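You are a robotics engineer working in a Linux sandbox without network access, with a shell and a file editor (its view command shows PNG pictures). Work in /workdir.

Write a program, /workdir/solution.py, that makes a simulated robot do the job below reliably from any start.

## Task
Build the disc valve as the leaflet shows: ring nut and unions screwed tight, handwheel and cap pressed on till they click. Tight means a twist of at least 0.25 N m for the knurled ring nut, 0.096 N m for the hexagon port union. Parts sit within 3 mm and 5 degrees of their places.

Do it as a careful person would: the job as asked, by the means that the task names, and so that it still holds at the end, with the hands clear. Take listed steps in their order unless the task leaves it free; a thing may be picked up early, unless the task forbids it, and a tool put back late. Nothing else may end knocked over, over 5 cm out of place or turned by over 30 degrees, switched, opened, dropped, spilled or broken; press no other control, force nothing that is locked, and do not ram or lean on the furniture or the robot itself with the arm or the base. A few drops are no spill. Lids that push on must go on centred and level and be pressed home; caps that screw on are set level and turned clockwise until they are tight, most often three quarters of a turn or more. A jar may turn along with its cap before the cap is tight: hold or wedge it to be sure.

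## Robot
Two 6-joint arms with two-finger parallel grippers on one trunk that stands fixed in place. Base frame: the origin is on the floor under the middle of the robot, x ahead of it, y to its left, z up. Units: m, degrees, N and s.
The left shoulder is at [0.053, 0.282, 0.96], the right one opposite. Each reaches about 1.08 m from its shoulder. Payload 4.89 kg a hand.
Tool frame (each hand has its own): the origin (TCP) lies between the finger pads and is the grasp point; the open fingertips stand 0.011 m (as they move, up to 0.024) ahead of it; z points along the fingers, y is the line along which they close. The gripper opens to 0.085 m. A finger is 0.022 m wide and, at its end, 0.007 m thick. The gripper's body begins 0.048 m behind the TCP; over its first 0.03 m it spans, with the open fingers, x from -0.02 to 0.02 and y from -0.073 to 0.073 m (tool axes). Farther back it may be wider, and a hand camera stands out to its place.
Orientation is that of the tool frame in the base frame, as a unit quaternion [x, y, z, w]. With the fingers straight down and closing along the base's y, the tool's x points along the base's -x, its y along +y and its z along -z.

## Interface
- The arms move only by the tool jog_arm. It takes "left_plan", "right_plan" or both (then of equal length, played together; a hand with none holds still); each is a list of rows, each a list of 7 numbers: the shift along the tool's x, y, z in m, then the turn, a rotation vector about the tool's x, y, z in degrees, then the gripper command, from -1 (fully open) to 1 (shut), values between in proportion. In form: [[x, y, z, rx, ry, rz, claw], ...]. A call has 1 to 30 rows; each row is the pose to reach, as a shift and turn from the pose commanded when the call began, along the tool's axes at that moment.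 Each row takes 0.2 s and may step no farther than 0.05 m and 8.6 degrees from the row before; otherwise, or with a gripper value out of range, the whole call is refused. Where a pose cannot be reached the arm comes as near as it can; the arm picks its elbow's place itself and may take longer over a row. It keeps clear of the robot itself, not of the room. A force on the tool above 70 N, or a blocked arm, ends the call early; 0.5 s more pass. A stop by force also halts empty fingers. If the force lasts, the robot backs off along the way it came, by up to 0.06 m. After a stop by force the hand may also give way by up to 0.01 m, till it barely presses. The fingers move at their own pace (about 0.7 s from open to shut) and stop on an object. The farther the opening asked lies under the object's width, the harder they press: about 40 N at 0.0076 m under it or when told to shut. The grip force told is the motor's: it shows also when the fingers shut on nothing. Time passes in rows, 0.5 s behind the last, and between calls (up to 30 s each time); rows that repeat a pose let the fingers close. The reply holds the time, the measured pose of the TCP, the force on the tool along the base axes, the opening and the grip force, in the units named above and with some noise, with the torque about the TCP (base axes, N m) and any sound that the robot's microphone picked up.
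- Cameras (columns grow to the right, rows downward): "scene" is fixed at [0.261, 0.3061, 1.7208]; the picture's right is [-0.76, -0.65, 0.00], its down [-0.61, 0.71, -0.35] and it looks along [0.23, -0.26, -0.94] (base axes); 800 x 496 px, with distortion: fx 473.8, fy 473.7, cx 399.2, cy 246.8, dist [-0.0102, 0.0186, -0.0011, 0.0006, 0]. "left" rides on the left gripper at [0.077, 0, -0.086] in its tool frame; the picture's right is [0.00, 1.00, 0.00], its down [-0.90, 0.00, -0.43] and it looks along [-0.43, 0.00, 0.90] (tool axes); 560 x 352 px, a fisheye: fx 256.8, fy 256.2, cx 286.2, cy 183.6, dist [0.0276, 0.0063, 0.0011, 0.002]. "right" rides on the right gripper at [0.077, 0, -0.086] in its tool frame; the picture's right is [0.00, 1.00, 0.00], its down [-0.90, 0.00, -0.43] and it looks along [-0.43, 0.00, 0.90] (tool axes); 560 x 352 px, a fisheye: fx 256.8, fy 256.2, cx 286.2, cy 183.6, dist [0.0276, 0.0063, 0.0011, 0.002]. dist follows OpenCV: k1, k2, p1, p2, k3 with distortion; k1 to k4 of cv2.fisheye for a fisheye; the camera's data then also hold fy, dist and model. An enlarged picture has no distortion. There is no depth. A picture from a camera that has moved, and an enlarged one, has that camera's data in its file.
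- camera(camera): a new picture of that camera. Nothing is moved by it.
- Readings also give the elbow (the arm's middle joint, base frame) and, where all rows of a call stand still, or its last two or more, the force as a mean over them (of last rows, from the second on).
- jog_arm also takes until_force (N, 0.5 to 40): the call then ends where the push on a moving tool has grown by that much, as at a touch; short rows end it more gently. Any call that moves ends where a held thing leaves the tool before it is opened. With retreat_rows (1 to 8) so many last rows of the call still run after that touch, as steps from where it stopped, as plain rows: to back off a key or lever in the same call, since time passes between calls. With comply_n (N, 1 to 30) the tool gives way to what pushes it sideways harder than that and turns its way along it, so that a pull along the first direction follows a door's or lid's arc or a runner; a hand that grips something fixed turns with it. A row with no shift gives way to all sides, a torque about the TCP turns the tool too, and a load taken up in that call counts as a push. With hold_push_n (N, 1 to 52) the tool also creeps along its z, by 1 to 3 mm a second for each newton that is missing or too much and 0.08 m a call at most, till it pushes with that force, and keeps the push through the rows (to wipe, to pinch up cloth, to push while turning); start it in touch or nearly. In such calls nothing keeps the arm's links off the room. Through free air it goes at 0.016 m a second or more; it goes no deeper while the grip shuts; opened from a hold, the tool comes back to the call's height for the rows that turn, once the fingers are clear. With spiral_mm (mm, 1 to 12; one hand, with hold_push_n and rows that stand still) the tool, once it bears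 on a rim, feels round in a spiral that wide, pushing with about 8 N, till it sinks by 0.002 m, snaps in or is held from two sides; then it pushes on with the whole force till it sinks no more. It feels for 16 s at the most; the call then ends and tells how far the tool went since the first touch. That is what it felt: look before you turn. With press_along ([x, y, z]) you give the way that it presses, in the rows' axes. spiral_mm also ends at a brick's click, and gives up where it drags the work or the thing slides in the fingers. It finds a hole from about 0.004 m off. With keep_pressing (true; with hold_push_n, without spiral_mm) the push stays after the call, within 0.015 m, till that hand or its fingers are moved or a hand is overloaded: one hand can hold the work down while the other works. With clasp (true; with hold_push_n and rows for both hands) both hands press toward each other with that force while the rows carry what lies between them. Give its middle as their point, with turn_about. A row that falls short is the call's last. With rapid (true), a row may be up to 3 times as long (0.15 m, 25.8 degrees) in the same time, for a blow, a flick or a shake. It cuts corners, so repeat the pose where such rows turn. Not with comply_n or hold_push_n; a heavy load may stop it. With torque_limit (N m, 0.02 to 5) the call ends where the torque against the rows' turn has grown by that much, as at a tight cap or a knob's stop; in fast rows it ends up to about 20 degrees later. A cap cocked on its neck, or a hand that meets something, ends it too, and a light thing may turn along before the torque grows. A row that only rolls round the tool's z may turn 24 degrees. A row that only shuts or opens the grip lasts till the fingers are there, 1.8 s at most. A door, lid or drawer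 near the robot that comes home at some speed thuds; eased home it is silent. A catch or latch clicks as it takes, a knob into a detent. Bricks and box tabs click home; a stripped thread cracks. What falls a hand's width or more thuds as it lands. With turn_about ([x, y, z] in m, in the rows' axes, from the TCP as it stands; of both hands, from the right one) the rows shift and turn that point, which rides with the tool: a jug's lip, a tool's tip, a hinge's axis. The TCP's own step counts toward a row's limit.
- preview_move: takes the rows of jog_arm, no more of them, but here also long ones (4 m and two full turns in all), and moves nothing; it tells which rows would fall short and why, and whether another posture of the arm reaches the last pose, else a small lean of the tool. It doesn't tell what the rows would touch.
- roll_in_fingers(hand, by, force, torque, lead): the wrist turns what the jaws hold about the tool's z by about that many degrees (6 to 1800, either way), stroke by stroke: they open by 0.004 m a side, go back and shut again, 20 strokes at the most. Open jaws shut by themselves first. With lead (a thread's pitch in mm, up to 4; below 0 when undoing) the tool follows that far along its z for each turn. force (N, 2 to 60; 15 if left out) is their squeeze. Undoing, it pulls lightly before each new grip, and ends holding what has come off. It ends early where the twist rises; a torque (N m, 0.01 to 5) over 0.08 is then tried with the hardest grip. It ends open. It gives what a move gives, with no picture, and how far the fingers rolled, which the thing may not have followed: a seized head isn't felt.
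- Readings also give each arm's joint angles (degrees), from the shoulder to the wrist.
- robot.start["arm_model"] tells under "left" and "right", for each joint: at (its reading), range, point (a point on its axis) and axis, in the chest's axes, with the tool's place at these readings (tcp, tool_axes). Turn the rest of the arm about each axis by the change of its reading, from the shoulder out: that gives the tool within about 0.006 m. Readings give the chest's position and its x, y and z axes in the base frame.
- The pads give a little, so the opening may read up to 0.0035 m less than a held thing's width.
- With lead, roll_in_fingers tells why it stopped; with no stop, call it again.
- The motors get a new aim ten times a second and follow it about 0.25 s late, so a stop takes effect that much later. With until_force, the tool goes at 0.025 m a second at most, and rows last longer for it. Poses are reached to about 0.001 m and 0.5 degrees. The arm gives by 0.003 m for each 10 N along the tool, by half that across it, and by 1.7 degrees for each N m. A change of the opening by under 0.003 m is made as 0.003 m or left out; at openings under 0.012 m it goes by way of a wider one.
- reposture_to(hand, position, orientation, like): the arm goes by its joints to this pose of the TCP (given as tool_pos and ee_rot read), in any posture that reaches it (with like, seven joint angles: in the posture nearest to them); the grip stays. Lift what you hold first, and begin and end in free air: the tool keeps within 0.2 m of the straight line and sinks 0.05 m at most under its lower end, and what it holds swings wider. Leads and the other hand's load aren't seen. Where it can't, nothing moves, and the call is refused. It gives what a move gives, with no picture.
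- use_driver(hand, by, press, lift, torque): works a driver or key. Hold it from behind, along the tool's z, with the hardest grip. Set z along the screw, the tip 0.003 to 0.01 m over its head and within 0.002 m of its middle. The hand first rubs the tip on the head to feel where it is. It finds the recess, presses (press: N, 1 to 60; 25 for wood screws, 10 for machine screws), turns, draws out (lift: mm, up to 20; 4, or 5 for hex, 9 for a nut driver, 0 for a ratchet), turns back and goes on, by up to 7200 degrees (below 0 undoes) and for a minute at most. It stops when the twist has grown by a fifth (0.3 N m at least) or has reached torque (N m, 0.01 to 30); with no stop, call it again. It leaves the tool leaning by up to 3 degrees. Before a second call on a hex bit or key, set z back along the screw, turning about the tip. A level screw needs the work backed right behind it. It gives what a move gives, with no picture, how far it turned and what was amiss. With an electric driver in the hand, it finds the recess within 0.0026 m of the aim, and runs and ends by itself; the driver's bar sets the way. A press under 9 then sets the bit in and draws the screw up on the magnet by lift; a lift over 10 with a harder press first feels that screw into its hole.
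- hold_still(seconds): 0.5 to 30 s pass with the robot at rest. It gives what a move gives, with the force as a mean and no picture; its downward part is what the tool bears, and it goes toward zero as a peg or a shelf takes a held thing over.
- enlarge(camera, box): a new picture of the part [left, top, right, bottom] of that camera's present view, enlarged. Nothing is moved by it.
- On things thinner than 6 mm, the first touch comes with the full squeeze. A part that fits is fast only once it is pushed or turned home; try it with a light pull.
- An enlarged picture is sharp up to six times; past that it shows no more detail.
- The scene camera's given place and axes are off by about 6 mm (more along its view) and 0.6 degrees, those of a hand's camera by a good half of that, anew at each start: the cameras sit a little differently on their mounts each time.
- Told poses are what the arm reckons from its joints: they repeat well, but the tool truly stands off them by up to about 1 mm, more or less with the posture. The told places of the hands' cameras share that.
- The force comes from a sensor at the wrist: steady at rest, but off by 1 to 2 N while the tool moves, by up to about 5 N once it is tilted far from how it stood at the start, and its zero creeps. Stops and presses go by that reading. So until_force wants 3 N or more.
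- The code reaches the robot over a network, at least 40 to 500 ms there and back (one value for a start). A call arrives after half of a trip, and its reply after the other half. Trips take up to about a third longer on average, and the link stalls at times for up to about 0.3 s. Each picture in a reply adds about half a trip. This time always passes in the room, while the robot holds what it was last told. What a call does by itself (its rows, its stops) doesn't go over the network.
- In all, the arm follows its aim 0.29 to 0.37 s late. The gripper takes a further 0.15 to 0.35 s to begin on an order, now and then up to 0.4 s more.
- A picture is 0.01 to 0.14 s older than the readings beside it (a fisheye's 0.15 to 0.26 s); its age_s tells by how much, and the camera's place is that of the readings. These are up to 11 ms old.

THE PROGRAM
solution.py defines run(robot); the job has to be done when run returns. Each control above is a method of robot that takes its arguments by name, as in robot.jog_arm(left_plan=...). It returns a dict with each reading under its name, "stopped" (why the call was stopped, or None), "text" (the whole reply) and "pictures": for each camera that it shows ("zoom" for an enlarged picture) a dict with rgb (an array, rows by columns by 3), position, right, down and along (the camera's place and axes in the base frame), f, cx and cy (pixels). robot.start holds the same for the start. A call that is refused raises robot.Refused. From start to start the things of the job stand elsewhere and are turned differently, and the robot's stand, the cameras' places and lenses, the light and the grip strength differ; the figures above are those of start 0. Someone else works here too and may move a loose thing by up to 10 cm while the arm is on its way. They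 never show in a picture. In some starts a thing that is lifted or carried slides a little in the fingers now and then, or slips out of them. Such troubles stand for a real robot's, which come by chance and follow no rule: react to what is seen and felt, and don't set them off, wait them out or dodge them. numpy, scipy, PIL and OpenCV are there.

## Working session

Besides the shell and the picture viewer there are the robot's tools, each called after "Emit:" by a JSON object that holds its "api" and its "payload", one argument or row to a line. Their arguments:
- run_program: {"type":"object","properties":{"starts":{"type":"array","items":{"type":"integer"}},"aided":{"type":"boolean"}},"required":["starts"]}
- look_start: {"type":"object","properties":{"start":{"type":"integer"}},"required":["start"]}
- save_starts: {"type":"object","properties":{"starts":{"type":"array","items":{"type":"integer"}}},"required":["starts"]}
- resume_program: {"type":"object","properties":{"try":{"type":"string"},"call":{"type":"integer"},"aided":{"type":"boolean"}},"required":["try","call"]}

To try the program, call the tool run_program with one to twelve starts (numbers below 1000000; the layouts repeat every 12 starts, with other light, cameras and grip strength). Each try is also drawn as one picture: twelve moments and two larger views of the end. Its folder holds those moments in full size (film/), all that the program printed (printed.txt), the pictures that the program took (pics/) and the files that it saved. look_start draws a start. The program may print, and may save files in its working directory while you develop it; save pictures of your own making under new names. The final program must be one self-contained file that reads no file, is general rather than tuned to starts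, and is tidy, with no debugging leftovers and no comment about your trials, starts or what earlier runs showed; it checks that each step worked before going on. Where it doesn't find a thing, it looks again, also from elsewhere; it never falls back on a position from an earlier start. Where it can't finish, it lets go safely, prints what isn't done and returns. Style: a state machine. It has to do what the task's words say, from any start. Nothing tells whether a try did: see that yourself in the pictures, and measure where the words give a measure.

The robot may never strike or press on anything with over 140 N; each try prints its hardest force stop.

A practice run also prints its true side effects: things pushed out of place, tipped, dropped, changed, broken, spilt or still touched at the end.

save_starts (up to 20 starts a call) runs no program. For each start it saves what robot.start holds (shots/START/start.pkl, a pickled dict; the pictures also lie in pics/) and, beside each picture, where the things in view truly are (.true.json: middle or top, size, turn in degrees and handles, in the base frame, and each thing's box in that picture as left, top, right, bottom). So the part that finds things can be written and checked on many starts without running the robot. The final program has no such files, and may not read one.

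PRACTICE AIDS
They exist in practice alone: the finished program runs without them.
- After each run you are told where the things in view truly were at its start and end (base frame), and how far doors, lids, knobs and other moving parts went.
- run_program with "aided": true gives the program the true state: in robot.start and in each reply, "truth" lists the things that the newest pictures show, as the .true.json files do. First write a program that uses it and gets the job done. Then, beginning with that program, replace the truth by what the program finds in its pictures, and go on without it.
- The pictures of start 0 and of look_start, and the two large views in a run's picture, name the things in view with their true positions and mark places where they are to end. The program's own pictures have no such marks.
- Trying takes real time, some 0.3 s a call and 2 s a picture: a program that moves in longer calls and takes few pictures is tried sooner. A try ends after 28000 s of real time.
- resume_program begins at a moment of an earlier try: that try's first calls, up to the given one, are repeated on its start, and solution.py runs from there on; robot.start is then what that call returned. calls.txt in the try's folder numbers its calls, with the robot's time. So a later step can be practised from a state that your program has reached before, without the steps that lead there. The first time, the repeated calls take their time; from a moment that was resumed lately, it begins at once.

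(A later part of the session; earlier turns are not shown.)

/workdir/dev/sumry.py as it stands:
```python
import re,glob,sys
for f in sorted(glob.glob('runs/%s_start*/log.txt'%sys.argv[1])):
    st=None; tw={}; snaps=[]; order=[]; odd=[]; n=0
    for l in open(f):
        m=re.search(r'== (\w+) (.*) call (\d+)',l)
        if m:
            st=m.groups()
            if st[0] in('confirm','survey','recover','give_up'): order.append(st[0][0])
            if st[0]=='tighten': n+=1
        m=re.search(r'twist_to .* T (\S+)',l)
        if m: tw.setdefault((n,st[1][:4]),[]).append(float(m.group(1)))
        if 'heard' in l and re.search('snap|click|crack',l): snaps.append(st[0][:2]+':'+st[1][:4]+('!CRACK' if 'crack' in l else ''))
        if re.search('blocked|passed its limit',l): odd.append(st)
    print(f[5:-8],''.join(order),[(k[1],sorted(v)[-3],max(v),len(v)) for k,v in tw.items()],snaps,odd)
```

Emit:
{"api": "run_program", "payload": {
  "starts": [65,66,67,68,69,70,71,73],
  "aided": true
}}

```text
start 65: the program ran to its end; ended at 1116 s after 502 calls; force stops 0; side effects: none; picture: runs/030_start65/film.png
truly, at the start (base frame, m): blue valve body middle [0.401, 0.069, 0.759], turned -136.0 degrees; white valve seat middle [0.591, 0.025, 0.761], turned -25.0 degrees; slotted valve spindle middle [0.495, -0.071, 0.781], turned -24.0 degrees; bronze thrust bearing middle [0.517, 0.144, 0.747], turned -53.0 degrees; brass valve bonnet middle [0.543, -0.023, 0.771], turned 148.0 degrees; knurled ring nut middle [0.538, 0.076, 0.763], turned 64.0 degrees; hexagon port union middle [0.308, 0.185, 0.748], turned 148.0 degrees; hexagon port union middle [0.438, 0.268, 0.748], turned -158.0 degrees; red valve handwheel middle [0.463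, 0.019, 0.765], turned 85.0 degrees; white handwheel cap middle [0.473, 0.176, 0.748], turned -98.0 degrees; steel plug gauge middle [0.477, 0.3, 0.78], turned 169.0 degrees; steel ring gauge middle [0.549, 0.379, 0.751], turned -121.0 degrees; wooden gauge case middle [0.634, 0.206, 0.753], turned -135.0 degrees; disc valve leaflet middle [0.707, -0.056, 0.873], turned -135.0 degrees; black kit board middle [0.516, 0.004, 0.748], turned -135.0 degrees; black kit board middle [0.356, 0.165, 0.748], turned -135.0 degrees
truly, at the end (base frame, m): blue valve body middle [0.4, 0.067, 0.759], turned -149.0 degrees; white valve seat middle [0.4, 0.067, 0.761], turned 48.0 degrees; slotted valve spindle middle [0.4, 0.067, 0.791], turned -10.0 degrees; bronze thrust bearing middle [0.4, 0.066, 0.777], turned -13.0 degrees; brass valve bonnet middle [0.4, 0.067, 0.787], turned 137.0 degrees; knurled ring nut middle [0.4, 0.067, 0.78], turned 16.0 degrees; hexagon port union middle [0.353, 0.039, 0.771], turned -170.0 degrees; hexagon port union middle [0.446, 0.094, 0.771], turned 35.0 degrees; red valve handwheel middle [0.4, 0.067, 0.822], turned 76.0 degrees; white handwheel cap middle [0.4, 0.066, 0.834], turned -104.0 degrees; black kit board middle [0.356, 0.165, 0.748], turned -135.0 degrees; black kit board middle [0.516, 0.004, 0.748], turned -135.0 degrees; steel plug gauge middle [0.477, 0.3, 0.78], turned 169.0 degrees; wooden gauge case middle [0.634, 0.206, 0.753], turned -135.0 degrees; disc valve leaflet middle [0.707, -0.056, 0.873], turned -135.0 degrees; steel ring gauge middle [0.549, 0.379, 0.751], turned -121.0 degrees
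The valve is built.
clock 1115.3 calls 502 real 2546 rss 372

start 66: the program ran to its end; ended at 968 s after 480 calls; force stops 0; side effects: none; picture: runs/030_start66/film.png
truly, at the start (base frame, m): blue valve body middle [0.464, 0.09, 0.759], turned 47.0 degrees; white valve seat middle [0.632, 0.002, 0.761], turned -25.0 degrees; slotted valve spindle middle [0.536, -0.094, 0.781], turned -24.0 degrees; bronze thrust bearing middle [0.373, 0.212, 0.747], turned 87.0 degrees; brass valve bonnet middle [0.584, -0.046, 0.771], turned 148.0 degrees; knurled ring nut middle [0.578, 0.052, 0.763], turned 65.0 degrees; hexagon port union middle [0.473, 0.238, 0.748], turned 24.0 degrees; hexagon port union middle [0.464, 0.186, 0.75], turned 40.0 degrees; red valve handwheel middle [0.285, 0.105, 0.749], turned -108.0 degrees; white handwheel cap middle [0.335, 0.167, 0.748], turned 47.0 degrees; steel plug gauge middle [0.512, 0.264, 0.78], turned 169.0 degrees; steel ring gauge middle [0.584, 0.344, 0.751], turned -121.0 degrees; disc valve leaflet middle [0.742, -0.092, 0.873], turned -135.0 degrees; wooden gauge case middle [0.669, 0.171, 0.753], turned -135.0 degrees; black kit board middle [0.557, -0.019, 0.748], turned -135.0 degrees; black kit board middle [0.391, 0.129, 0.748], turned -135.0 degrees
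truly, at the end (base frame, m): blue valve body middle [0.465, 0.087, 0.759], turned 43.0 degrees; white valve seat middle [0.465, 0.087, 0.761], turned -91.0 degrees; slotted valve spindle middle [0.465, 0.087, 0.791], turned -34.0 degrees; bronze thrust bearing middle [0.465, 0.088, 0.777], turned 75.0 degrees; brass valve bonnet middle [0.465, 0.087, 0.787], turned 148.0 degrees; knurled ring nut middle [0.465, 0.087, 0.78], turned -153.0 degrees; hexagon port union middle [0.505, 0.124, 0.771], turned -164.0 degrees; hexagon port union middle [0.425, 0.051, 0.771], turned -151.0 degrees; red valve handwheel middle [0.465, 0.087, 0.822], turned -122.0 degrees; white handwheel cap middle [0.465, 0.088, 0.834], turned 54.0 degrees; black kit board middle [0.391, 0.129, 0.748], turned -135.0 degrees; steel plug gauge middle [0.512, 0.264, 0.78], turned 169.0 degrees; black kit board middle [0.557, -0.019, 0.748], turned -135.0 degrees; wooden gauge case middle [0.669, 0.171, 0.753], turned -135.0 degrees; disc valve leaflet middle [0.742, -0.092, 0.873], turned -135.0 degrees; steel ring gauge middle [0.584, 0.344, 0.751], turned -121.0 degrees
The valve is built.
clock 968.0 calls 480 real 2169 rss 372

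start 67: the program ran to its end; ended at 1021 s after 501 calls; force stops 0; side effects: none; picture: runs/030_start67/film.png
truly, at the start (base frame, m): blue valve body middle [0.485, 0.019, 0.759], turned -139.0 degrees; white valve seat middle [0.444, 0.122, 0.755], turned 139.0 degrees; slotted valve spindle middle [0.515, -0.172, 0.781], turned -29.0 degrees; bronze thrust bearing middle [0.412, 0.079, 0.763], turned -83.0 degrees; brass valve bonnet middle [0.567, -0.128, 0.771], turned 143.0 degrees; knurled ring nut middle [0.57, -0.03, 0.763], turned 60.0 degrees; hexagon port union middle [0.406, 0.191, 0.748], turned 32.0 degrees; hexagon port union middle [0.356, 0.141, 0.748], turned 24.0 degrees; red valve handwheel middle [0.359, 0.005, 0.765], turned 178.0 degrees; white handwheel cap middle [0.275, 0.045, 0.748], turned 79.0 degrees; steel plug gauge middle [0.512, 0.194, 0.78], turned 169.0 degrees; wooden gauge case middle [0.669, 0.1, 0.753], turned -135.0 degrees; steel ring gauge middle [0.584, 0.273, 0.751], turned -121.0 degrees; disc valve leaflet middle [0.742, -0.162, 0.873], turned -135.0 degrees; black kit board middle [0.542, -0.099, 0.748], turned -140.0 degrees; black kit board middle [0.383, 0.055, 0.748], turned -136.0 degrees
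truly, at the end (base frame, m): blue valve body middle [0.484, 0.02, 0.759], turned -148.0 degrees; white valve seat middle [0.484, 0.02, 0.761], turned -142.0 degrees; slotted valve spindle middle [0.484, 0.02, 0.791], turned -10.0 degrees; bronze thrust bearing middle [0.484, 0.02, 0.777], turned -98.0 degrees; brass valve bonnet middle [0.484, 0.02, 0.787], turned 143.0 degrees; knurled ring nut middle [0.484, 0.02, 0.78], turned 24.0 degrees; hexagon port union middle [0.53, 0.049, 0.771], turned -111.0 degrees; hexagon port union middle [0.439, -0.009, 0.771], turned -152.0 degrees; red valve handwheel middle [0.484, 0.02, 0.822], turned 167.0 degrees; white handwheel cap middle [0.484, 0.02, 0.834], turned 85.0 degrees; black kit board middle [0.383, 0.055, 0.748], turned -136.0 degrees; steel plug gauge middle [0.512, 0.194, 0.78], turned 169.0 degrees; black kit board middle [0.542, -0.099, 0.748], turned -140.0 degrees; wooden gauge case middle [0.669, 0.1, 0.753], turned -135.0 degrees; disc valve leaflet middle [0.742, -0.162, 0.873], turned -135.0 degrees; steel ring gauge middle [0.584, 0.273, 0.751], turned -121.0 degrees
confirm: the cap is not where it was
The valve is built.
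clock 1020.7 calls 501 real 2227 rss 517

start 68: the program ran to its end; ended at 1004 s after 487 calls; force stops 0; side effects: gauges plug tipped; gauges plug was pushed out of place; picture: runs/030_start68/film.png
truly, at the start (base frame, m): blue valve body middle [0.505, -0.351, 0.759], turned -179.0 degrees; white valve seat middle [0.614, -0.495, 0.761], turned 5.0 degrees; slotted valve spindle middle [0.45, -0.5, 0.781], turned -69.0 degrees; bronze thrust bearing middle [0.418, -0.274, 0.747], turned 166.0 degrees; brass valve bonnet middle [0.518, -0.5, 0.771], turned 103.0 degrees; knurled ring nut middle [0.584, -0.427, 0.763], turned 19.0 degrees; hexagon port union middle [0.612, -0.288, 0.748], turned 169.0 degrees; hexagon port union middle [0.645, -0.226, 0.748], turned 12.0 degrees; red valve handwheel middle [0.584, -0.216, 0.765], turned 57.0 degrees; white handwheel cap middle [0.473, -0.175, 0.748], turned 108.0 degrees; disc valve leaflet middle [0.61, -0.64, 0.873], turned 180.0 degrees; black kit board middle [0.518, -0.462, 0.748], turned 180.0 degrees; black kit board middle [0.518, -0.235, 0.748], turned 180.0 degrees; steel plug gauge middle [0.699, -0.225, 0.78], turned 124.0 degrees
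truly, at the end (base frame, m): blue valve body middle [0.504, -0.35, 0.759], turned 176.0 degrees; white valve seat middle [0.504, -0.35, 0.761], turned 58.0 degrees; slotted valve spindle middle [0.504, -0.35, 0.791], turned -73.0 degrees; bronze thrust bearing middle [0.504, -0.35, 0.777], turned 156.0 degrees; brass valve bonnet middle [0.504, -0.35, 0.787], turned 106.0 degrees; knurled ring nut middle [0.504, -0.35, 0.78], turned 37.0 degrees; hexagon port union middle [0.45, -0.347, 0.771], turned 36.0 degrees; hexagon port union middle [0.557, -0.354, 0.771], turned -140.0 degrees; red valve handwheel middle [0.504, -0.35, 0.822], turned 71.0 degrees; white handwheel cap middle [0.504, -0.35, 0.833], turned 102.0 degrees; black kit board middle [0.518, -0.235, 0.748], turned 180.0 degrees; black kit board middle [0.518, -0.462, 0.748], turned 180.0 degrees; wooden gauge case middle [0.744, -0.402, 0.753], turned 180.0 degrees; disc valve leaflet middle [0.61, -0.64, 0.873], turned 180.0 degrees; steel plug gauge middle [0.737, -0.219, 0.75], turned 122.0 degrees; steel ring gauge middle [0.806, -0.22, 0.751], turned -166.0 degrees
The valve is built.
clock 1004.1 calls 487 real 2246 rss 372

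start 69: the program ran to its end; ended at 982 s after 517 calls; force stops 0; side effects: none; picture: runs/030_start69/film.png
truly, at the start (base frame, m): blue valve body middle [0.532, 0.059, 0.759], turned -135.0 degrees; white valve seat middle [0.629, 0.058, 0.761], turned 174.0 degrees; slotted valve spindle middle [0.588, -0.1, 0.781], turned -28.0 degrees; bronze thrust bearing middle [0.478, 0.079, 0.747], turned 135.0 degrees; brass valve bonnet middle [0.58, 0.002, 0.771], turned 30.0 degrees; knurled ring nut middle [0.422, 0.185, 0.756], turned 177.0 degrees; hexagon port union middle [0.524, 0.144, 0.748], turned 57.0 degrees; hexagon port union middle [0.44, -0.007, 0.748], turned 119.0 degrees; red valve handwheel middle [0.539, -0.046, 0.765], turned 58.0 degrees; white handwheel cap middle [0.513, 0.262, 0.748], turned -73.0 degrees; black kit board middle [0.614, -0.027, 0.748], turned -139.0 degrees; steel plug gauge middle [0.583, 0.264, 0.78], turned 169.0 degrees; disc valve leaflet middle [0.815, -0.095, 0.873], turned -134.0 degrees; black kit board middle [0.453, 0.145, 0.748], turned -142.0 degrees; steel ring gauge middle [0.655, 0.344, 0.751], turned -121.0 degrees; wooden gauge case middle [0.74, 0.171, 0.753], turned -135.0 degrees
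truly, at the end (base frame, m): blue valve body middle [0.536, 0.059, 0.759], turned -138.0 degrees; white valve seat middle [0.536, 0.059, 0.761], turned 117.0 degrees; slotted valve spindle middle [0.536, 0.059, 0.791], turned -32.0 degrees; bronze thrust bearing middle [0.536, 0.059, 0.777], turned 160.0 degrees; brass valve bonnet middle [0.536, 0.059, 0.787], turned 26.0 degrees; knurled ring nut middle [0.536, 0.059, 0.78], turned -39.0 degrees; hexagon port union middle [0.576, 0.096, 0.771], turned -140.0 degrees; hexagon port union middle [0.496, 0.023, 0.771], turned -145.0 degrees; red valve handwheel middle [0.536, 0.059, 0.822], turned 57.0 degrees; white handwheel cap middle [0.537, 0.06, 0.834], turned 15.0 degrees; black kit board middle [0.614, -0.027, 0.748], turned -139.0 degrees; black kit board middle [0.453, 0.145, 0.748], turned -142.0 degrees; steel plug gauge middle [0.583, 0.264, 0.78], turned 169.0 degrees; wooden gauge case middle [0.74, 0.171, 0.753], turned -135.0 degrees; disc valve leaflet middle [0.815, -0.095, 0.873], turned -134.0 degrees; steel ring gauge middle [0.655, 0.344, 0.751], turned -121.0 degrees
inspect: the cap is not where it was
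The valve is built.
clock 982.4 calls 517 real 2265 rss 488

start 70: the program ran to its end; ended at 1063 s after 497 calls; force stops 0; side effects: none; picture: runs/030_start70/film.png
truly, at the start (base frame, m): blue valve body middle [0.532, 0.059, 0.759], turned -135.0 degrees; white valve seat middle [0.482, -0.041, 0.745], turned 45.0 degrees; slotted valve spindle middle [0.601, -0.106, 0.781], turned -24.0 degrees; bronze thrust bearing middle [0.55, 0.226, 0.747], turned -47.0 degrees; brass valve bonnet middle [0.649, -0.058, 0.771], turned 148.0 degrees; knurled ring nut middle [0.607, 0.033, 0.763], turned -146.0 degrees; hexagon port union middle [0.505, 0.168, 0.748], turned 145.0 degrees; hexagon port union middle [0.395, 0.171, 0.748], turned -59.0 degrees; red valve handwheel middle [0.549, -0.055, 0.765], turned 61.0 degrees; white handwheel cap middle [0.414, 0.025, 0.748], turned 121.0 degrees; disc valve leaflet middle [0.812, -0.095, 0.873], turned -135.0 degrees; steel plug gauge middle [0.583, 0.265, 0.78], turned 169.0 degrees; steel ring gauge middle [0.655, 0.344, 0.751], turned -121.0 degrees; black kit board middle [0.622, -0.031, 0.748], turned -135.0 degrees; wooden gauge case middle [0.74, 0.171, 0.753], turned -135.0 degrees; black kit board middle [0.439, 0.158, 0.748], turned -134.0 degrees
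truly, at the end (base frame, m): blue valve body middle [0.532, 0.059, 0.759], turned -138.0 degrees; white valve seat middle [0.532, 0.059, 0.761], turned -10.0 degrees; slotted valve spindle middle [0.532, 0.059, 0.791], turned -26.0 degrees; bronze thrust bearing middle [0.532, 0.059, 0.777], turned -12.0 degrees; brass valve bonnet middle [0.532, 0.059, 0.787], turned 140.0 degrees; knurled ring nut middle [0.532, 0.059, 0.78], turned 7.0 degrees; hexagon port union middle [0.492, 0.023, 0.771], turned 35.0 degrees; hexagon port union middle [0.573, 0.095, 0.771], turned 42.0 degrees; red valve handwheel middle [0.532, 0.059, 0.822], turned 57.0 degrees; white handwheel cap middle [0.532, 0.059, 0.833], turned 123.0 degrees; black kit board middle [0.439, 0.158, 0.748], turned -134.0 degrees; black kit board middle [0.622, -0.031, 0.748], turned -135.0 degrees; steel plug gauge middle [0.583, 0.265, 0.78], turned 169.0 degrees; wooden gauge case middle [0.74, 0.171, 0.753], turned -135.0 degrees; disc valve leaflet middle [0.812, -0.095, 0.873], turned -135.0 degrees; steel ring gauge middle [0.655, 0.344, 0.751], turned -121.0 degrees
The valve is built.
clock 1062.8 calls 497 real 2449 rss 365

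start 71: the program ran to its end; ended at 951 s after 478 calls; force stops 0; side effects: none; picture: runs/030_start71/film.png
truly, at the start (base frame, m): blue valve body middle [0.477, 0.027, 0.759], turned 54.0 degrees; white valve seat middle [0.627, -0.08, 0.761], turned -25.0 degrees; slotted valve spindle middle [0.53, -0.177, 0.781], turned -24.0 degrees; bronze thrust bearing middle [0.329, 0.072, 0.747], turned -105.0 degrees; brass valve bonnet middle [0.578, -0.128, 0.771], turned 148.0 degrees; knurled ring nut middle [0.576, -0.017, 0.763], turned -8.0 degrees; hexagon port union middle [0.37, 0.102, 0.748], turned 155.0 degrees; hexagon port union middle [0.402, 0.16, 0.748], turned -55.0 degrees; red valve handwheel middle [0.36, -0.013, 0.765], turned -142.0 degrees; white handwheel cap middle [0.457, 0.183, 0.748], turned -72.0 degrees; steel plug gauge middle [0.512, 0.194, 0.78], turned 169.0 degrees; disc valve leaflet middle [0.742, -0.162, 0.873], turned -135.0 degrees; steel ring gauge middle [0.584, 0.273, 0.751], turned -121.0 degrees; wooden gauge case middle [0.669, 0.101, 0.753], turned -135.0 degrees; black kit board middle [0.552, -0.102, 0.748], turned -135.0 degrees; black kit board middle [0.391, 0.059, 0.748], turned -135.0 degrees
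truly, at the end (base frame, m): blue valve body middle [0.476, 0.026, 0.759], turned 45.0 degrees; white valve seat middle [0.476, 0.026, 0.761], turned -75.0 degrees; slotted valve spindle middle [0.476, 0.026, 0.791], turned -32.0 degrees; bronze thrust bearing middle [0.476, 0.026, 0.777], turned -110.0 degrees; brass valve bonnet middle [0.476, 0.026, 0.787], turned 145.0 degrees; knurled ring nut middle [0.476, 0.026, 0.78], turned 120.0 degrees; hexagon port union middle [0.438, -0.012, 0.771], turned -157.0 degrees; hexagon port union middle [0.515, 0.064, 0.771], turned -137.0 degrees; red valve handwheel middle [0.476, 0.026, 0.822], turned -120.0 degrees; white handwheel cap middle [0.476, 0.026, 0.834], turned -82.0 degrees; black kit board middle [0.391, 0.059, 0.748], turned -135.0 degrees; steel plug gauge middle [0.512, 0.194, 0.78], turned 169.0 degrees; black kit board middle [0.552, -0.102, 0.748], turned -135.0 degrees; wooden gauge case middle [0.669, 0.101, 0.753], turned -135.0 degrees; disc valve leaflet middle [0.742, -0.162, 0.873], turned -135.0 degrees; steel ring gauge middle [0.584, 0.273, 0.751], turned -121.0 degrees
The valve is built.
clock 951.2 calls 478 real 2133 rss 366

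start 73: the program ran to its end; ended at 1098 s after 575 calls; force stops 0; side effects: none; picture: runs/030_start73/film.png
truly, at the start (base frame, m): blue valve body middle [0.492, 0.002, 0.759], turned -134.0 degrees; white valve seat middle [0.662, -0.045, 0.761], turned -25.0 degrees; slotted valve spindle middle [0.566, -0.141, 0.781], turned -24.0 degrees; bronze thrust bearing middle [0.56, -0.044, 0.763], turned -129.0 degrees; brass valve bonnet middle [0.554, 0.11, 0.757], turned -101.0 degrees; knurled ring nut middle [0.609, 0.005, 0.763], turned 64.0 degrees; hexagon port union middle [0.367, 0.005, 0.748], turned -103.0 degrees; hexagon port union middle [0.593, 0.077, 0.748], turned 162.0 degrees; red valve handwheel middle [0.489, -0.093, 0.765], turned -138.0 degrees; white handwheel cap middle [0.348, 0.111, 0.748], turned 160.0 degrees; steel plug gauge middle [0.547, 0.229, 0.78], turned 169.0 degrees; disc valve leaflet middle [0.778, -0.127, 0.873], turned -135.0 degrees; black kit board middle [0.587, -0.066, 0.748], turned -135.0 degrees; black kit board middle [0.441, 0.09, 0.748], turned -138.0 degrees; wooden gauge case middle [0.704, 0.136, 0.753], turned -135.0 degrees; steel ring gauge middle [0.619, 0.308, 0.751], turned -121.0 degrees
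truly, at the end (base frame, m): blue valve body middle [0.491, 0.002, 0.759], turned -139.0 degrees; white valve seat middle [0.491, 0.002, 0.761], turned 18.0 degrees; slotted valve spindle middle [0.491, 0.002, 0.791], turned 2.0 degrees; bronze thrust bearing middle [0.491, 0.002, 0.777], turned -130.0 degrees; brass valve bonnet middle [0.491, 0.002, 0.787], turned 138.0 degrees; knurled ring nut middle [0.491, 0.002, 0.78], turned 17.0 degrees; hexagon port union middle [0.451, -0.033, 0.771], turned 28.0 degrees; hexagon port union middle [0.532, 0.038, 0.771], turned -54.0 degrees; red valve handwheel middle [0.491, 0.002, 0.822], turned -94.0 degrees; white handwheel cap middle [0.491, 0.002, 0.834], turned 161.0 degrees; black kit board middle [0.441, 0.09, 0.748], turned -138.0 degrees; black kit board middle [0.587, -0.066, 0.748], turned -135.0 degrees; steel plug gauge middle [0.547, 0.229, 0.78], turned 169.0 degrees; wooden gauge case middle [0.704, 0.136, 0.753], turned -135.0 degrees; disc valve leaflet middle [0.778, -0.127, 0.873], turned -135.0 degrees; steel ring gauge middle [0.619, 0.308, 0.751], turned -121.0 degrees
place: the seat has left the fingers
place: the port union has left the fingers
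The valve is built.
clock 1097.9 calls 575 real 2495 rss 509
```

```bash
cd /workdir; python3 dev/sumry.py 030; grep -v "screw\|twist_to\|bear_down\|  body True\|part True\|    f0\|stock" runs/030_start68/log.txt | cut -c1-200 | head -150
```

```text
030_start65 sc [('ring', 0.395, 0.475, 9), ('port', 0.162, 0.172, 20), ('port', 0.168, 0.228, 18)] ['pr:hand', 'pl:cap'] []
030_start66 scc [('ring', 0.44, 0.48, 8), ('port', 0.16, 0.28, 19), ('port', 0.168, 0.178, 8)] ['pr:hand', 'pl:cap'] []
030_start67 scrsc [('ring', 0.383, 0.512, 8), ('port', 0.165, 0.165, 17), ('port', 0.165, 0.175, 19)] ['pr:hand', 'pr:cap'] []
030_start68 scc [('ring', 0.455, 0.555, 11), ('port', 0.188, 0.237, 21), ('port', 0.165, 0.175, 23)] ['pr:hand', 'pr:cap'] []
030_start69 scrs [('ring', 0.402, 0.503, 10), ('port', 0.163, 0.182, 13), ('port', 0.16, 0.18, 18)] ['pr:hand', 'pl:cap'] []
030_start70 sc [('ring', 0.39, 0.46, 12), ('port', 0.163, 0.173, 13), ('port', 0.168, 0.168, 17)] ['pr:hand', 'pr:cap'] []
030_start71 s [('ring', 0.42, 0.49, 9), ('port', 0.163, 0.272, 22), ('port', 0.16, 0.17, 10)] ['pr:hand', 'pl:cap'] []
030_start73 scrsrs [('ring', 0.45, 0.5, 13), ('port', 0.168, 0.188, 12), ('port', 0.16, 0.18, 13)] ['pr:hand', 'pr:cap'] []
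   0.0 == find_body seat call 0 real 0 rss 120
  10.0 == make_room seat call 6 real 32 rss 166
  20.4 == calibrate seat call 7 real 39 rss 166
  23.9     calibrate 0.65 [0.6 2.9 2.1] f002
  27.3     calibrate 0.66 [0.7 2.7 3.3] f003
  31.2     calibrate 0.66 [0.1 2.7 1.5] f004
  36.9     calibrate 0.69 [0.6 9.3 2.1] f005
  45.3     calibrate 0.68 [-5.5  4.5  2.4] f006
  45.3     mount [ 79.7   1.6 -87.8] [ 504.4 -350.9  740.1] rms 0.10
  45.3 == survey seat call 17 real 82 rss 180
  55.8 == confirm seat call 27 real 122 rss 364
  72.7     close 0.49 f008 moved [ 1.3  1.6 -5.9] tilt 90 foot -0.5  true d[0.4 0.1 0.5] tilt 90
  72.7 == confirm seat call 31 real 144 rss 365
  80.6     close 0.49 f009 moved [ 2.   0.2 -4.5] tilt 90 foot 0.1  true d[ 0.2 -0.3  1.2] tilt 90
  80.6 == inspect seat call 35 real 159 rss 365
  90.2     close 0.58 f010 moved [ 0.1 -1.  -3.6] tilt 0 foot 16.2  true d[-0.1 -0.3  0.4] tilt 0
  90.2     plan w36+14 lean 0 fit
  90.2 == pick seat call 39 real 171 rss 365
  94.4     pick 0.76 [-0.1  0.4  0. ] f011
  98.1     feel False [ 0.6 -0.1  0.7] F [ 0.7 -0.3  0.5]
  99.6 == place seat call 44 real 183 rss 365
 104.0     held True 0.58 f012 [-0.3 -0.4  0.1] 0.5 deg w 35.8  true d[0.1 0.3 0.2] tilt 0
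 109.6     feel False [-0.4  0.4 -0.2] F [ 1.  -0.7  0.8]
 112.3 == check seat call 51 real 205 rss 365
 113.8 == inspect spindle call 54 real 213 rss 365
 119.4     close 0.55 f016 moved [ -2.4  -4.5 -11.7] tilt 0 foot 8.4  true d[ 0.1 -0.3  0.5] tilt 0
 119.4     plan w12+14 lean 0 fit
 119.4 == pick spindle call 58 real 240 rss 367
 139.8     pick 0.58 [-0.   0.1 -0.1] f017
 143.6     feel False [0.  0.3 0.6] F [ 0.9 -0.5  0.8]
 145.1 == place spindle call 63 real 263 rss 367
 148.7     held True 0.51 f018 [-0.3 -0.1  0.3] 0.4 deg w 12.2  true d[-0.1  0.3 -0.1] tilt 1
 155.7    ! jog_arm stopped in row 12 (right hand): the force on the tool changed by as much as was asked; the commanded pose now 
 155.7     feel True [ 0.3 -0.1  2.1] F [ 0.3 -1.4  0.9]
 158.8 == check spindle call 70 real 289 rss 367
 161.2 == inspect bearing call 73 real 296 rss 367
 168.9     close 0.64 f022 moved [ 17.2 -24.7   0.1] tilt 0 foot -0.4  true d[-0.3 -0.2 -0.2] tilt 0
 168.9 == inspect bearing call 77 real 308 rss 367
 176.0     close 0.60 f023 moved [-0.2 -0.2  0.7] tilt 0 foot 0.3  true d[-0.4 -0.4  0.5] tilt 0
 176.0     plan w17+14 lean 0 fit
 176.0 == pick bearing call 81 real 318 rss 367
 179.5     pick 0.63 [-0.3 -0.1 -0.1] f024
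 183.1     feel False [ 0.2 -0.2  0.5] F [ 0.1 -1.3  0.8]
 184.5 == place bearing call 86 real 327 rss 367
 188.2     held True 0.59 f025 [-0.3 -0.1  0.3] 0.4 deg w 16.6  true d[-0.1 -0.4 -0.7] tilt 0
 195.8     feel False [0.1 0.5 0.1] F [ 0.2 -0.7  0.2]
 198.5 == check bearing call 93 real 351 rss 367
 201.4 == inspect bonnet call 96 real 360 rss 367
 207.4     close 0.60 f029 moved [-0.4 -0.2 -1.4] tilt 0 foot 16.2  true d[-0.  -0.1 -0.1] tilt 0
 207.4     plan w24+14 lean 0 fit
 207.4 == pick bonnet call 100 real 369 rss 367
 211.3     pick 0.77 [0.2 0.1 0.1] f030
 215.2     feel False [ 0.2  0.1 -0.6] F [-0.1 -0.6  0.2]
 216.7 == place bonnet call 105 real 380 rss 367
 220.8     held True 0.74 f031 [-0.3 -0.2 -0.1] 0.2 deg w 24.0  true d[-0.3  0.1  0.6] tilt 0
 228.8     feel False [0.1 0.6 1.9] F [-0.4 -0.5  5.2]
 231.4 == check bonnet call 112 real 408 rss 367
 233.9 == inspect ring nut call 115 real 417 rss 367
 239.9     close 0.60 f035 moved [ 0.1 -0.1 -2.8] tilt 0 foot 16.0  true d[ 0.1 -0.3  0.3] tilt 0
 239.9     plan w54+14 lean 0 fit
 239.9 == pick ring nut call 119 real 424 rss 367
 244.0     pick 0.77 [ 0. -0.  0.] f036
 247.9     feel False [ 0.1 -0.1  0.1] F [-0.4 -0.6  0.2]
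 250.0 == place ring nut call 124 real 436 rss 367
 253.9     held True 0.62 f037 [-0.7 -0.1  2.6] 0.3 deg w 53.8  true d[ 0.3 -0.1  0.2] tilt 0
 263.4    ! jog_arm stopped in row 21 (right hand): the force on the tool changed by as much as was asked; the commanded pose now 
 263.4     feel True [-0.7  0.5  1.8] F [-0.2  0.   0.8]
 273.7     place True yaw -217.9>-154.0 z 62.3 F [ 0.8 -0.9  0.3] T 0.030 w 53.8
 276.3 == check ring nut call 133 real 508 rss 367
 294.6     feel False [-0.1 -0.3  0.2] F [ 0.  -0.2  1.2]
 313.2     feel False [ 0.3 -0.2  0.1] F [-0.1 -0.2  1.1]
 332.5     feel False [-0.3 -0.3  0.2] F [ 0.2 -1.   0.6]
 345.0    ! jog_arm stopped in row 28 (right hand): the torque grew by the amount asked; the commanded pose is now the measured on
 350.8 == line_up ring nut call 166 real 689 rss 367
 373.5    ! jog_arm stopped in row 5 (left hand): the force on the tool changed by as much as was asked; the commanded pose now li
 373.5     feel True [-0.  -0.1  3.3] F [-0.6 -0.4  3. ]
 380.2 == tighten ring nut call 175 real 750 rss 367
 387.6     feel False [-0.6  0.4 -0.1] F [ 0.7 -0.6  1.3]
 410.6     short glide <genexpr> [7.7 0.5]
 423.4 == check ring nut call 199 real 922 rss 368
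 426.2 == inspect port union call 202 real 933 rss 368
 433.7     close 0.50 f049 moved [ 0.1 -0.1 -0. ] tilt 90 foot 0.1  true d[ 0.3 -0.4  1.1] tilt 90
 433.7     plan w20+14 lean 35 rest tilt 0
 433.7 == pick port union call 206 real 951 rss 368
 447.2     pick 0.56 [-0.1  0.4 -0.3] f050
 451.0     feel False [ 0.6  0.1 -0.3] F [ 0.3 -0.8  1.6]
 452.5 == set_down port union call 211 real 975 rss 368
 458.1     held True 0.53 f051 [0.7 0.6 0.3] 0.7 deg w 19.5  true d[-0.4 -0.4 -0.2] tilt 1
 462.2    ! jog_arm stopped in row 5 (right hand): the force on the tool changed by as much as was asked; the commanded pose now l
 462.2     feel True [-0.1 -0.3  1.9] F [0.7 1.2 0.7]
 465.5 == inspect port union call 217 real 1000 rss 368
 470.1     close 0.59 f052 moved [0.1 0.2 0.2] tilt 0 foot 16.1  true d[-0.2  0.3  0.8] tilt 0
 470.1     plan w13+14 lean 0 fit
 470.1 == pick port union call 221 real 1012 rss 368
 475.2     pick 0.59 [-0.1 -0.2  0.1] f053
 479.1     feel False [-0.4  0.5 -0.6] F [-0.3  0.2  0.1]
 480.7 == place port union call 226 real 1026 rss 368
 492.8     held True 0.57 f054 [-1.4 -0.3  0.8] 0.6 deg w 12.5  true d[-0.1  0.6 -1.2] tilt 1
 499.5    ! jog_arm stopped in row 6 (right hand): the force on the tool changed by as much as was asked; the commanded pose now l
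 499.5     feel True [-0.1  0.1  1.2] F [ 0.3 -0.3  1.5]
 508.6     place True yaw -219.9>-156.0 z 64.2 F [-1.3  1.   3.8] T 0.045 w 12.5
 512.4 == check port union call 236 real 1108 rss 368
 529.9     feel False [ 0.4 -0.5 -0.3] F [-0.1 -0.8 -0.4]
 548.4     feel False [-0.3  0.6  0. ] F [0.7 0.1 0.7]
 566.1     feel False [ 0.2 -0.1 -0. ] F [0.5 0.  1. ]
 583.7     feel False [-0.   0.5  0.3] F [-0.2 -0.7  1.2]
 594.7    ! jog_arm stopped in row 6 (right hand): the torque grew by the amount asked; the commanded pose is now the measured one
 601.0 == line_up port union call 278 real 1325 rss 369
 610.7 == tighten port union call 280 real 1335 rss 369
 618.0     feel False [ 0.3  0.1 -0.1] F [ 0.2 -0.8  0.3]
 657.8 == check port union call 309 real 1474 rss 369
 661.9 == inspect port union call 312 real 1483 rss 369
 670.3     close 0.44 f068 moved [-0.2 -0.   0.2] tilt 90 foot -0.4  true d[0.2 0.  0.7] tilt 90
 670.3     plan w20+14 lean 50 rest tilt 0
 670.3 == pick port union call 316 real 1498 rss 370
 678.8     pick 0.53 [ 0.1  0.1 -0.1] f069
 682.4     feel False [ 0.3 -0.2  0.5] F [ 0.2 -0.8  0.5]
 684.0 == set_down port union call 321 real 1515 rss 370
 688.8     held True 0.53 f070 [-0.5  0.2  0. ] 0.8 deg w 19.5  true d[-0.2  0.2 -0.1] tilt 0
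 692.8    ! jog_arm stopped in row 5 (right hand): the force on the tool changed by as much as was asked; the commanded pose now l
 692.8     feel True [ 0.6 -0.1  1.9] F [-1.7 -1.4  1.8]
 696.1 == inspect port union call 327 real 1538 rss 370
 701.9     close 0.54 f071 moved [ 0.7  0.4 -0.4] tilt 0 foot -0.5  true d[ 0.2 -0.3  0.2] tilt 0
 701.9     plan w13+14 lean 0 fit
 701.9 == pick port union call 331 real 1553 rss 370
 708.8     pick 0.62 [-0.1 -0.1  0.1] f072
 712.7     feel False [ 0.2 -0.  -0. ] F [-0.3 -0.9  1.7]
 714.3 == place port union call 336 real 1569 rss 370
 724.9     held True 0.52 f073 [-0.1  0.1 -0.1] 0.2 deg w 12.5  true d[-0.3  0.  -0.3] tilt 0
 730.1    ! jog_arm stopped in row 6 (right hand): the force on the tool changed by as much as was asked; the commanded pose now l
 730.1     feel True [-0.3 -0.1  1.4] F [-0.8 -0.7  0.8]
 739.1     place True yaw -217.8>-154.3 z 64.2 F [ 0.  -0.9  3.8] T 0.018 w 12.5
 741.9 == check port union call 346 real 1637 rss 370
 759.7     feel False [0.1 0.2 0.3] F [ 0.4 -0.7  1.4]
 779.0     feel False [ 0.   0.1 -0.1] F [ 0.4 -1.1  1.1]
 797.0     feel False [-0.7 -0.6  0.9] F [ 0.3 -0.7  1.1]
 814.8     feel False [0.  0.1 0.3] F [ 0.3 -1.   0.7]
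 825.0    ! jog_arm stopped in row 5 (right hand): the torque grew by the amount asked; the commanded pose is now the measured one
 831.2 == line_up port union call 388 real 1857 rss 371
 841.0 == tighten port union call 390 real 1866 rss 371
 848.4     feel False [-0.4 -0.2 -0.1] F [-0.4 -0.7  1. ]
 891.4 == check port union call 421 real 2011 rss 371
 895.5 == inspect handwheel call 424 real 2020 rss 371
 902.1     close 0.69 f087 moved [0.2 0.4 0.2] tilt 0 foot 15.8  true d[-0.  -0.1  0.4] tilt 0
 902.1     plan w42+14 lean 0 fit
 902.1 == pick handwheel call 428 real 2029 rss 371
 906.4     pick 0.73 [-0.   0.2 -0. ] f088
 910.1     feel False [-0.1  0.1  0.1] F [-0.5 -1.2  0.5]
 912.4 == place handwheel call 433 real 2042 rss 371
 916.7     held True 0.59 f089 [-0.3 -0.   0.1] 0.3 deg w 41.9  true d[-0.1  0.1  0.3] tilt 0
```

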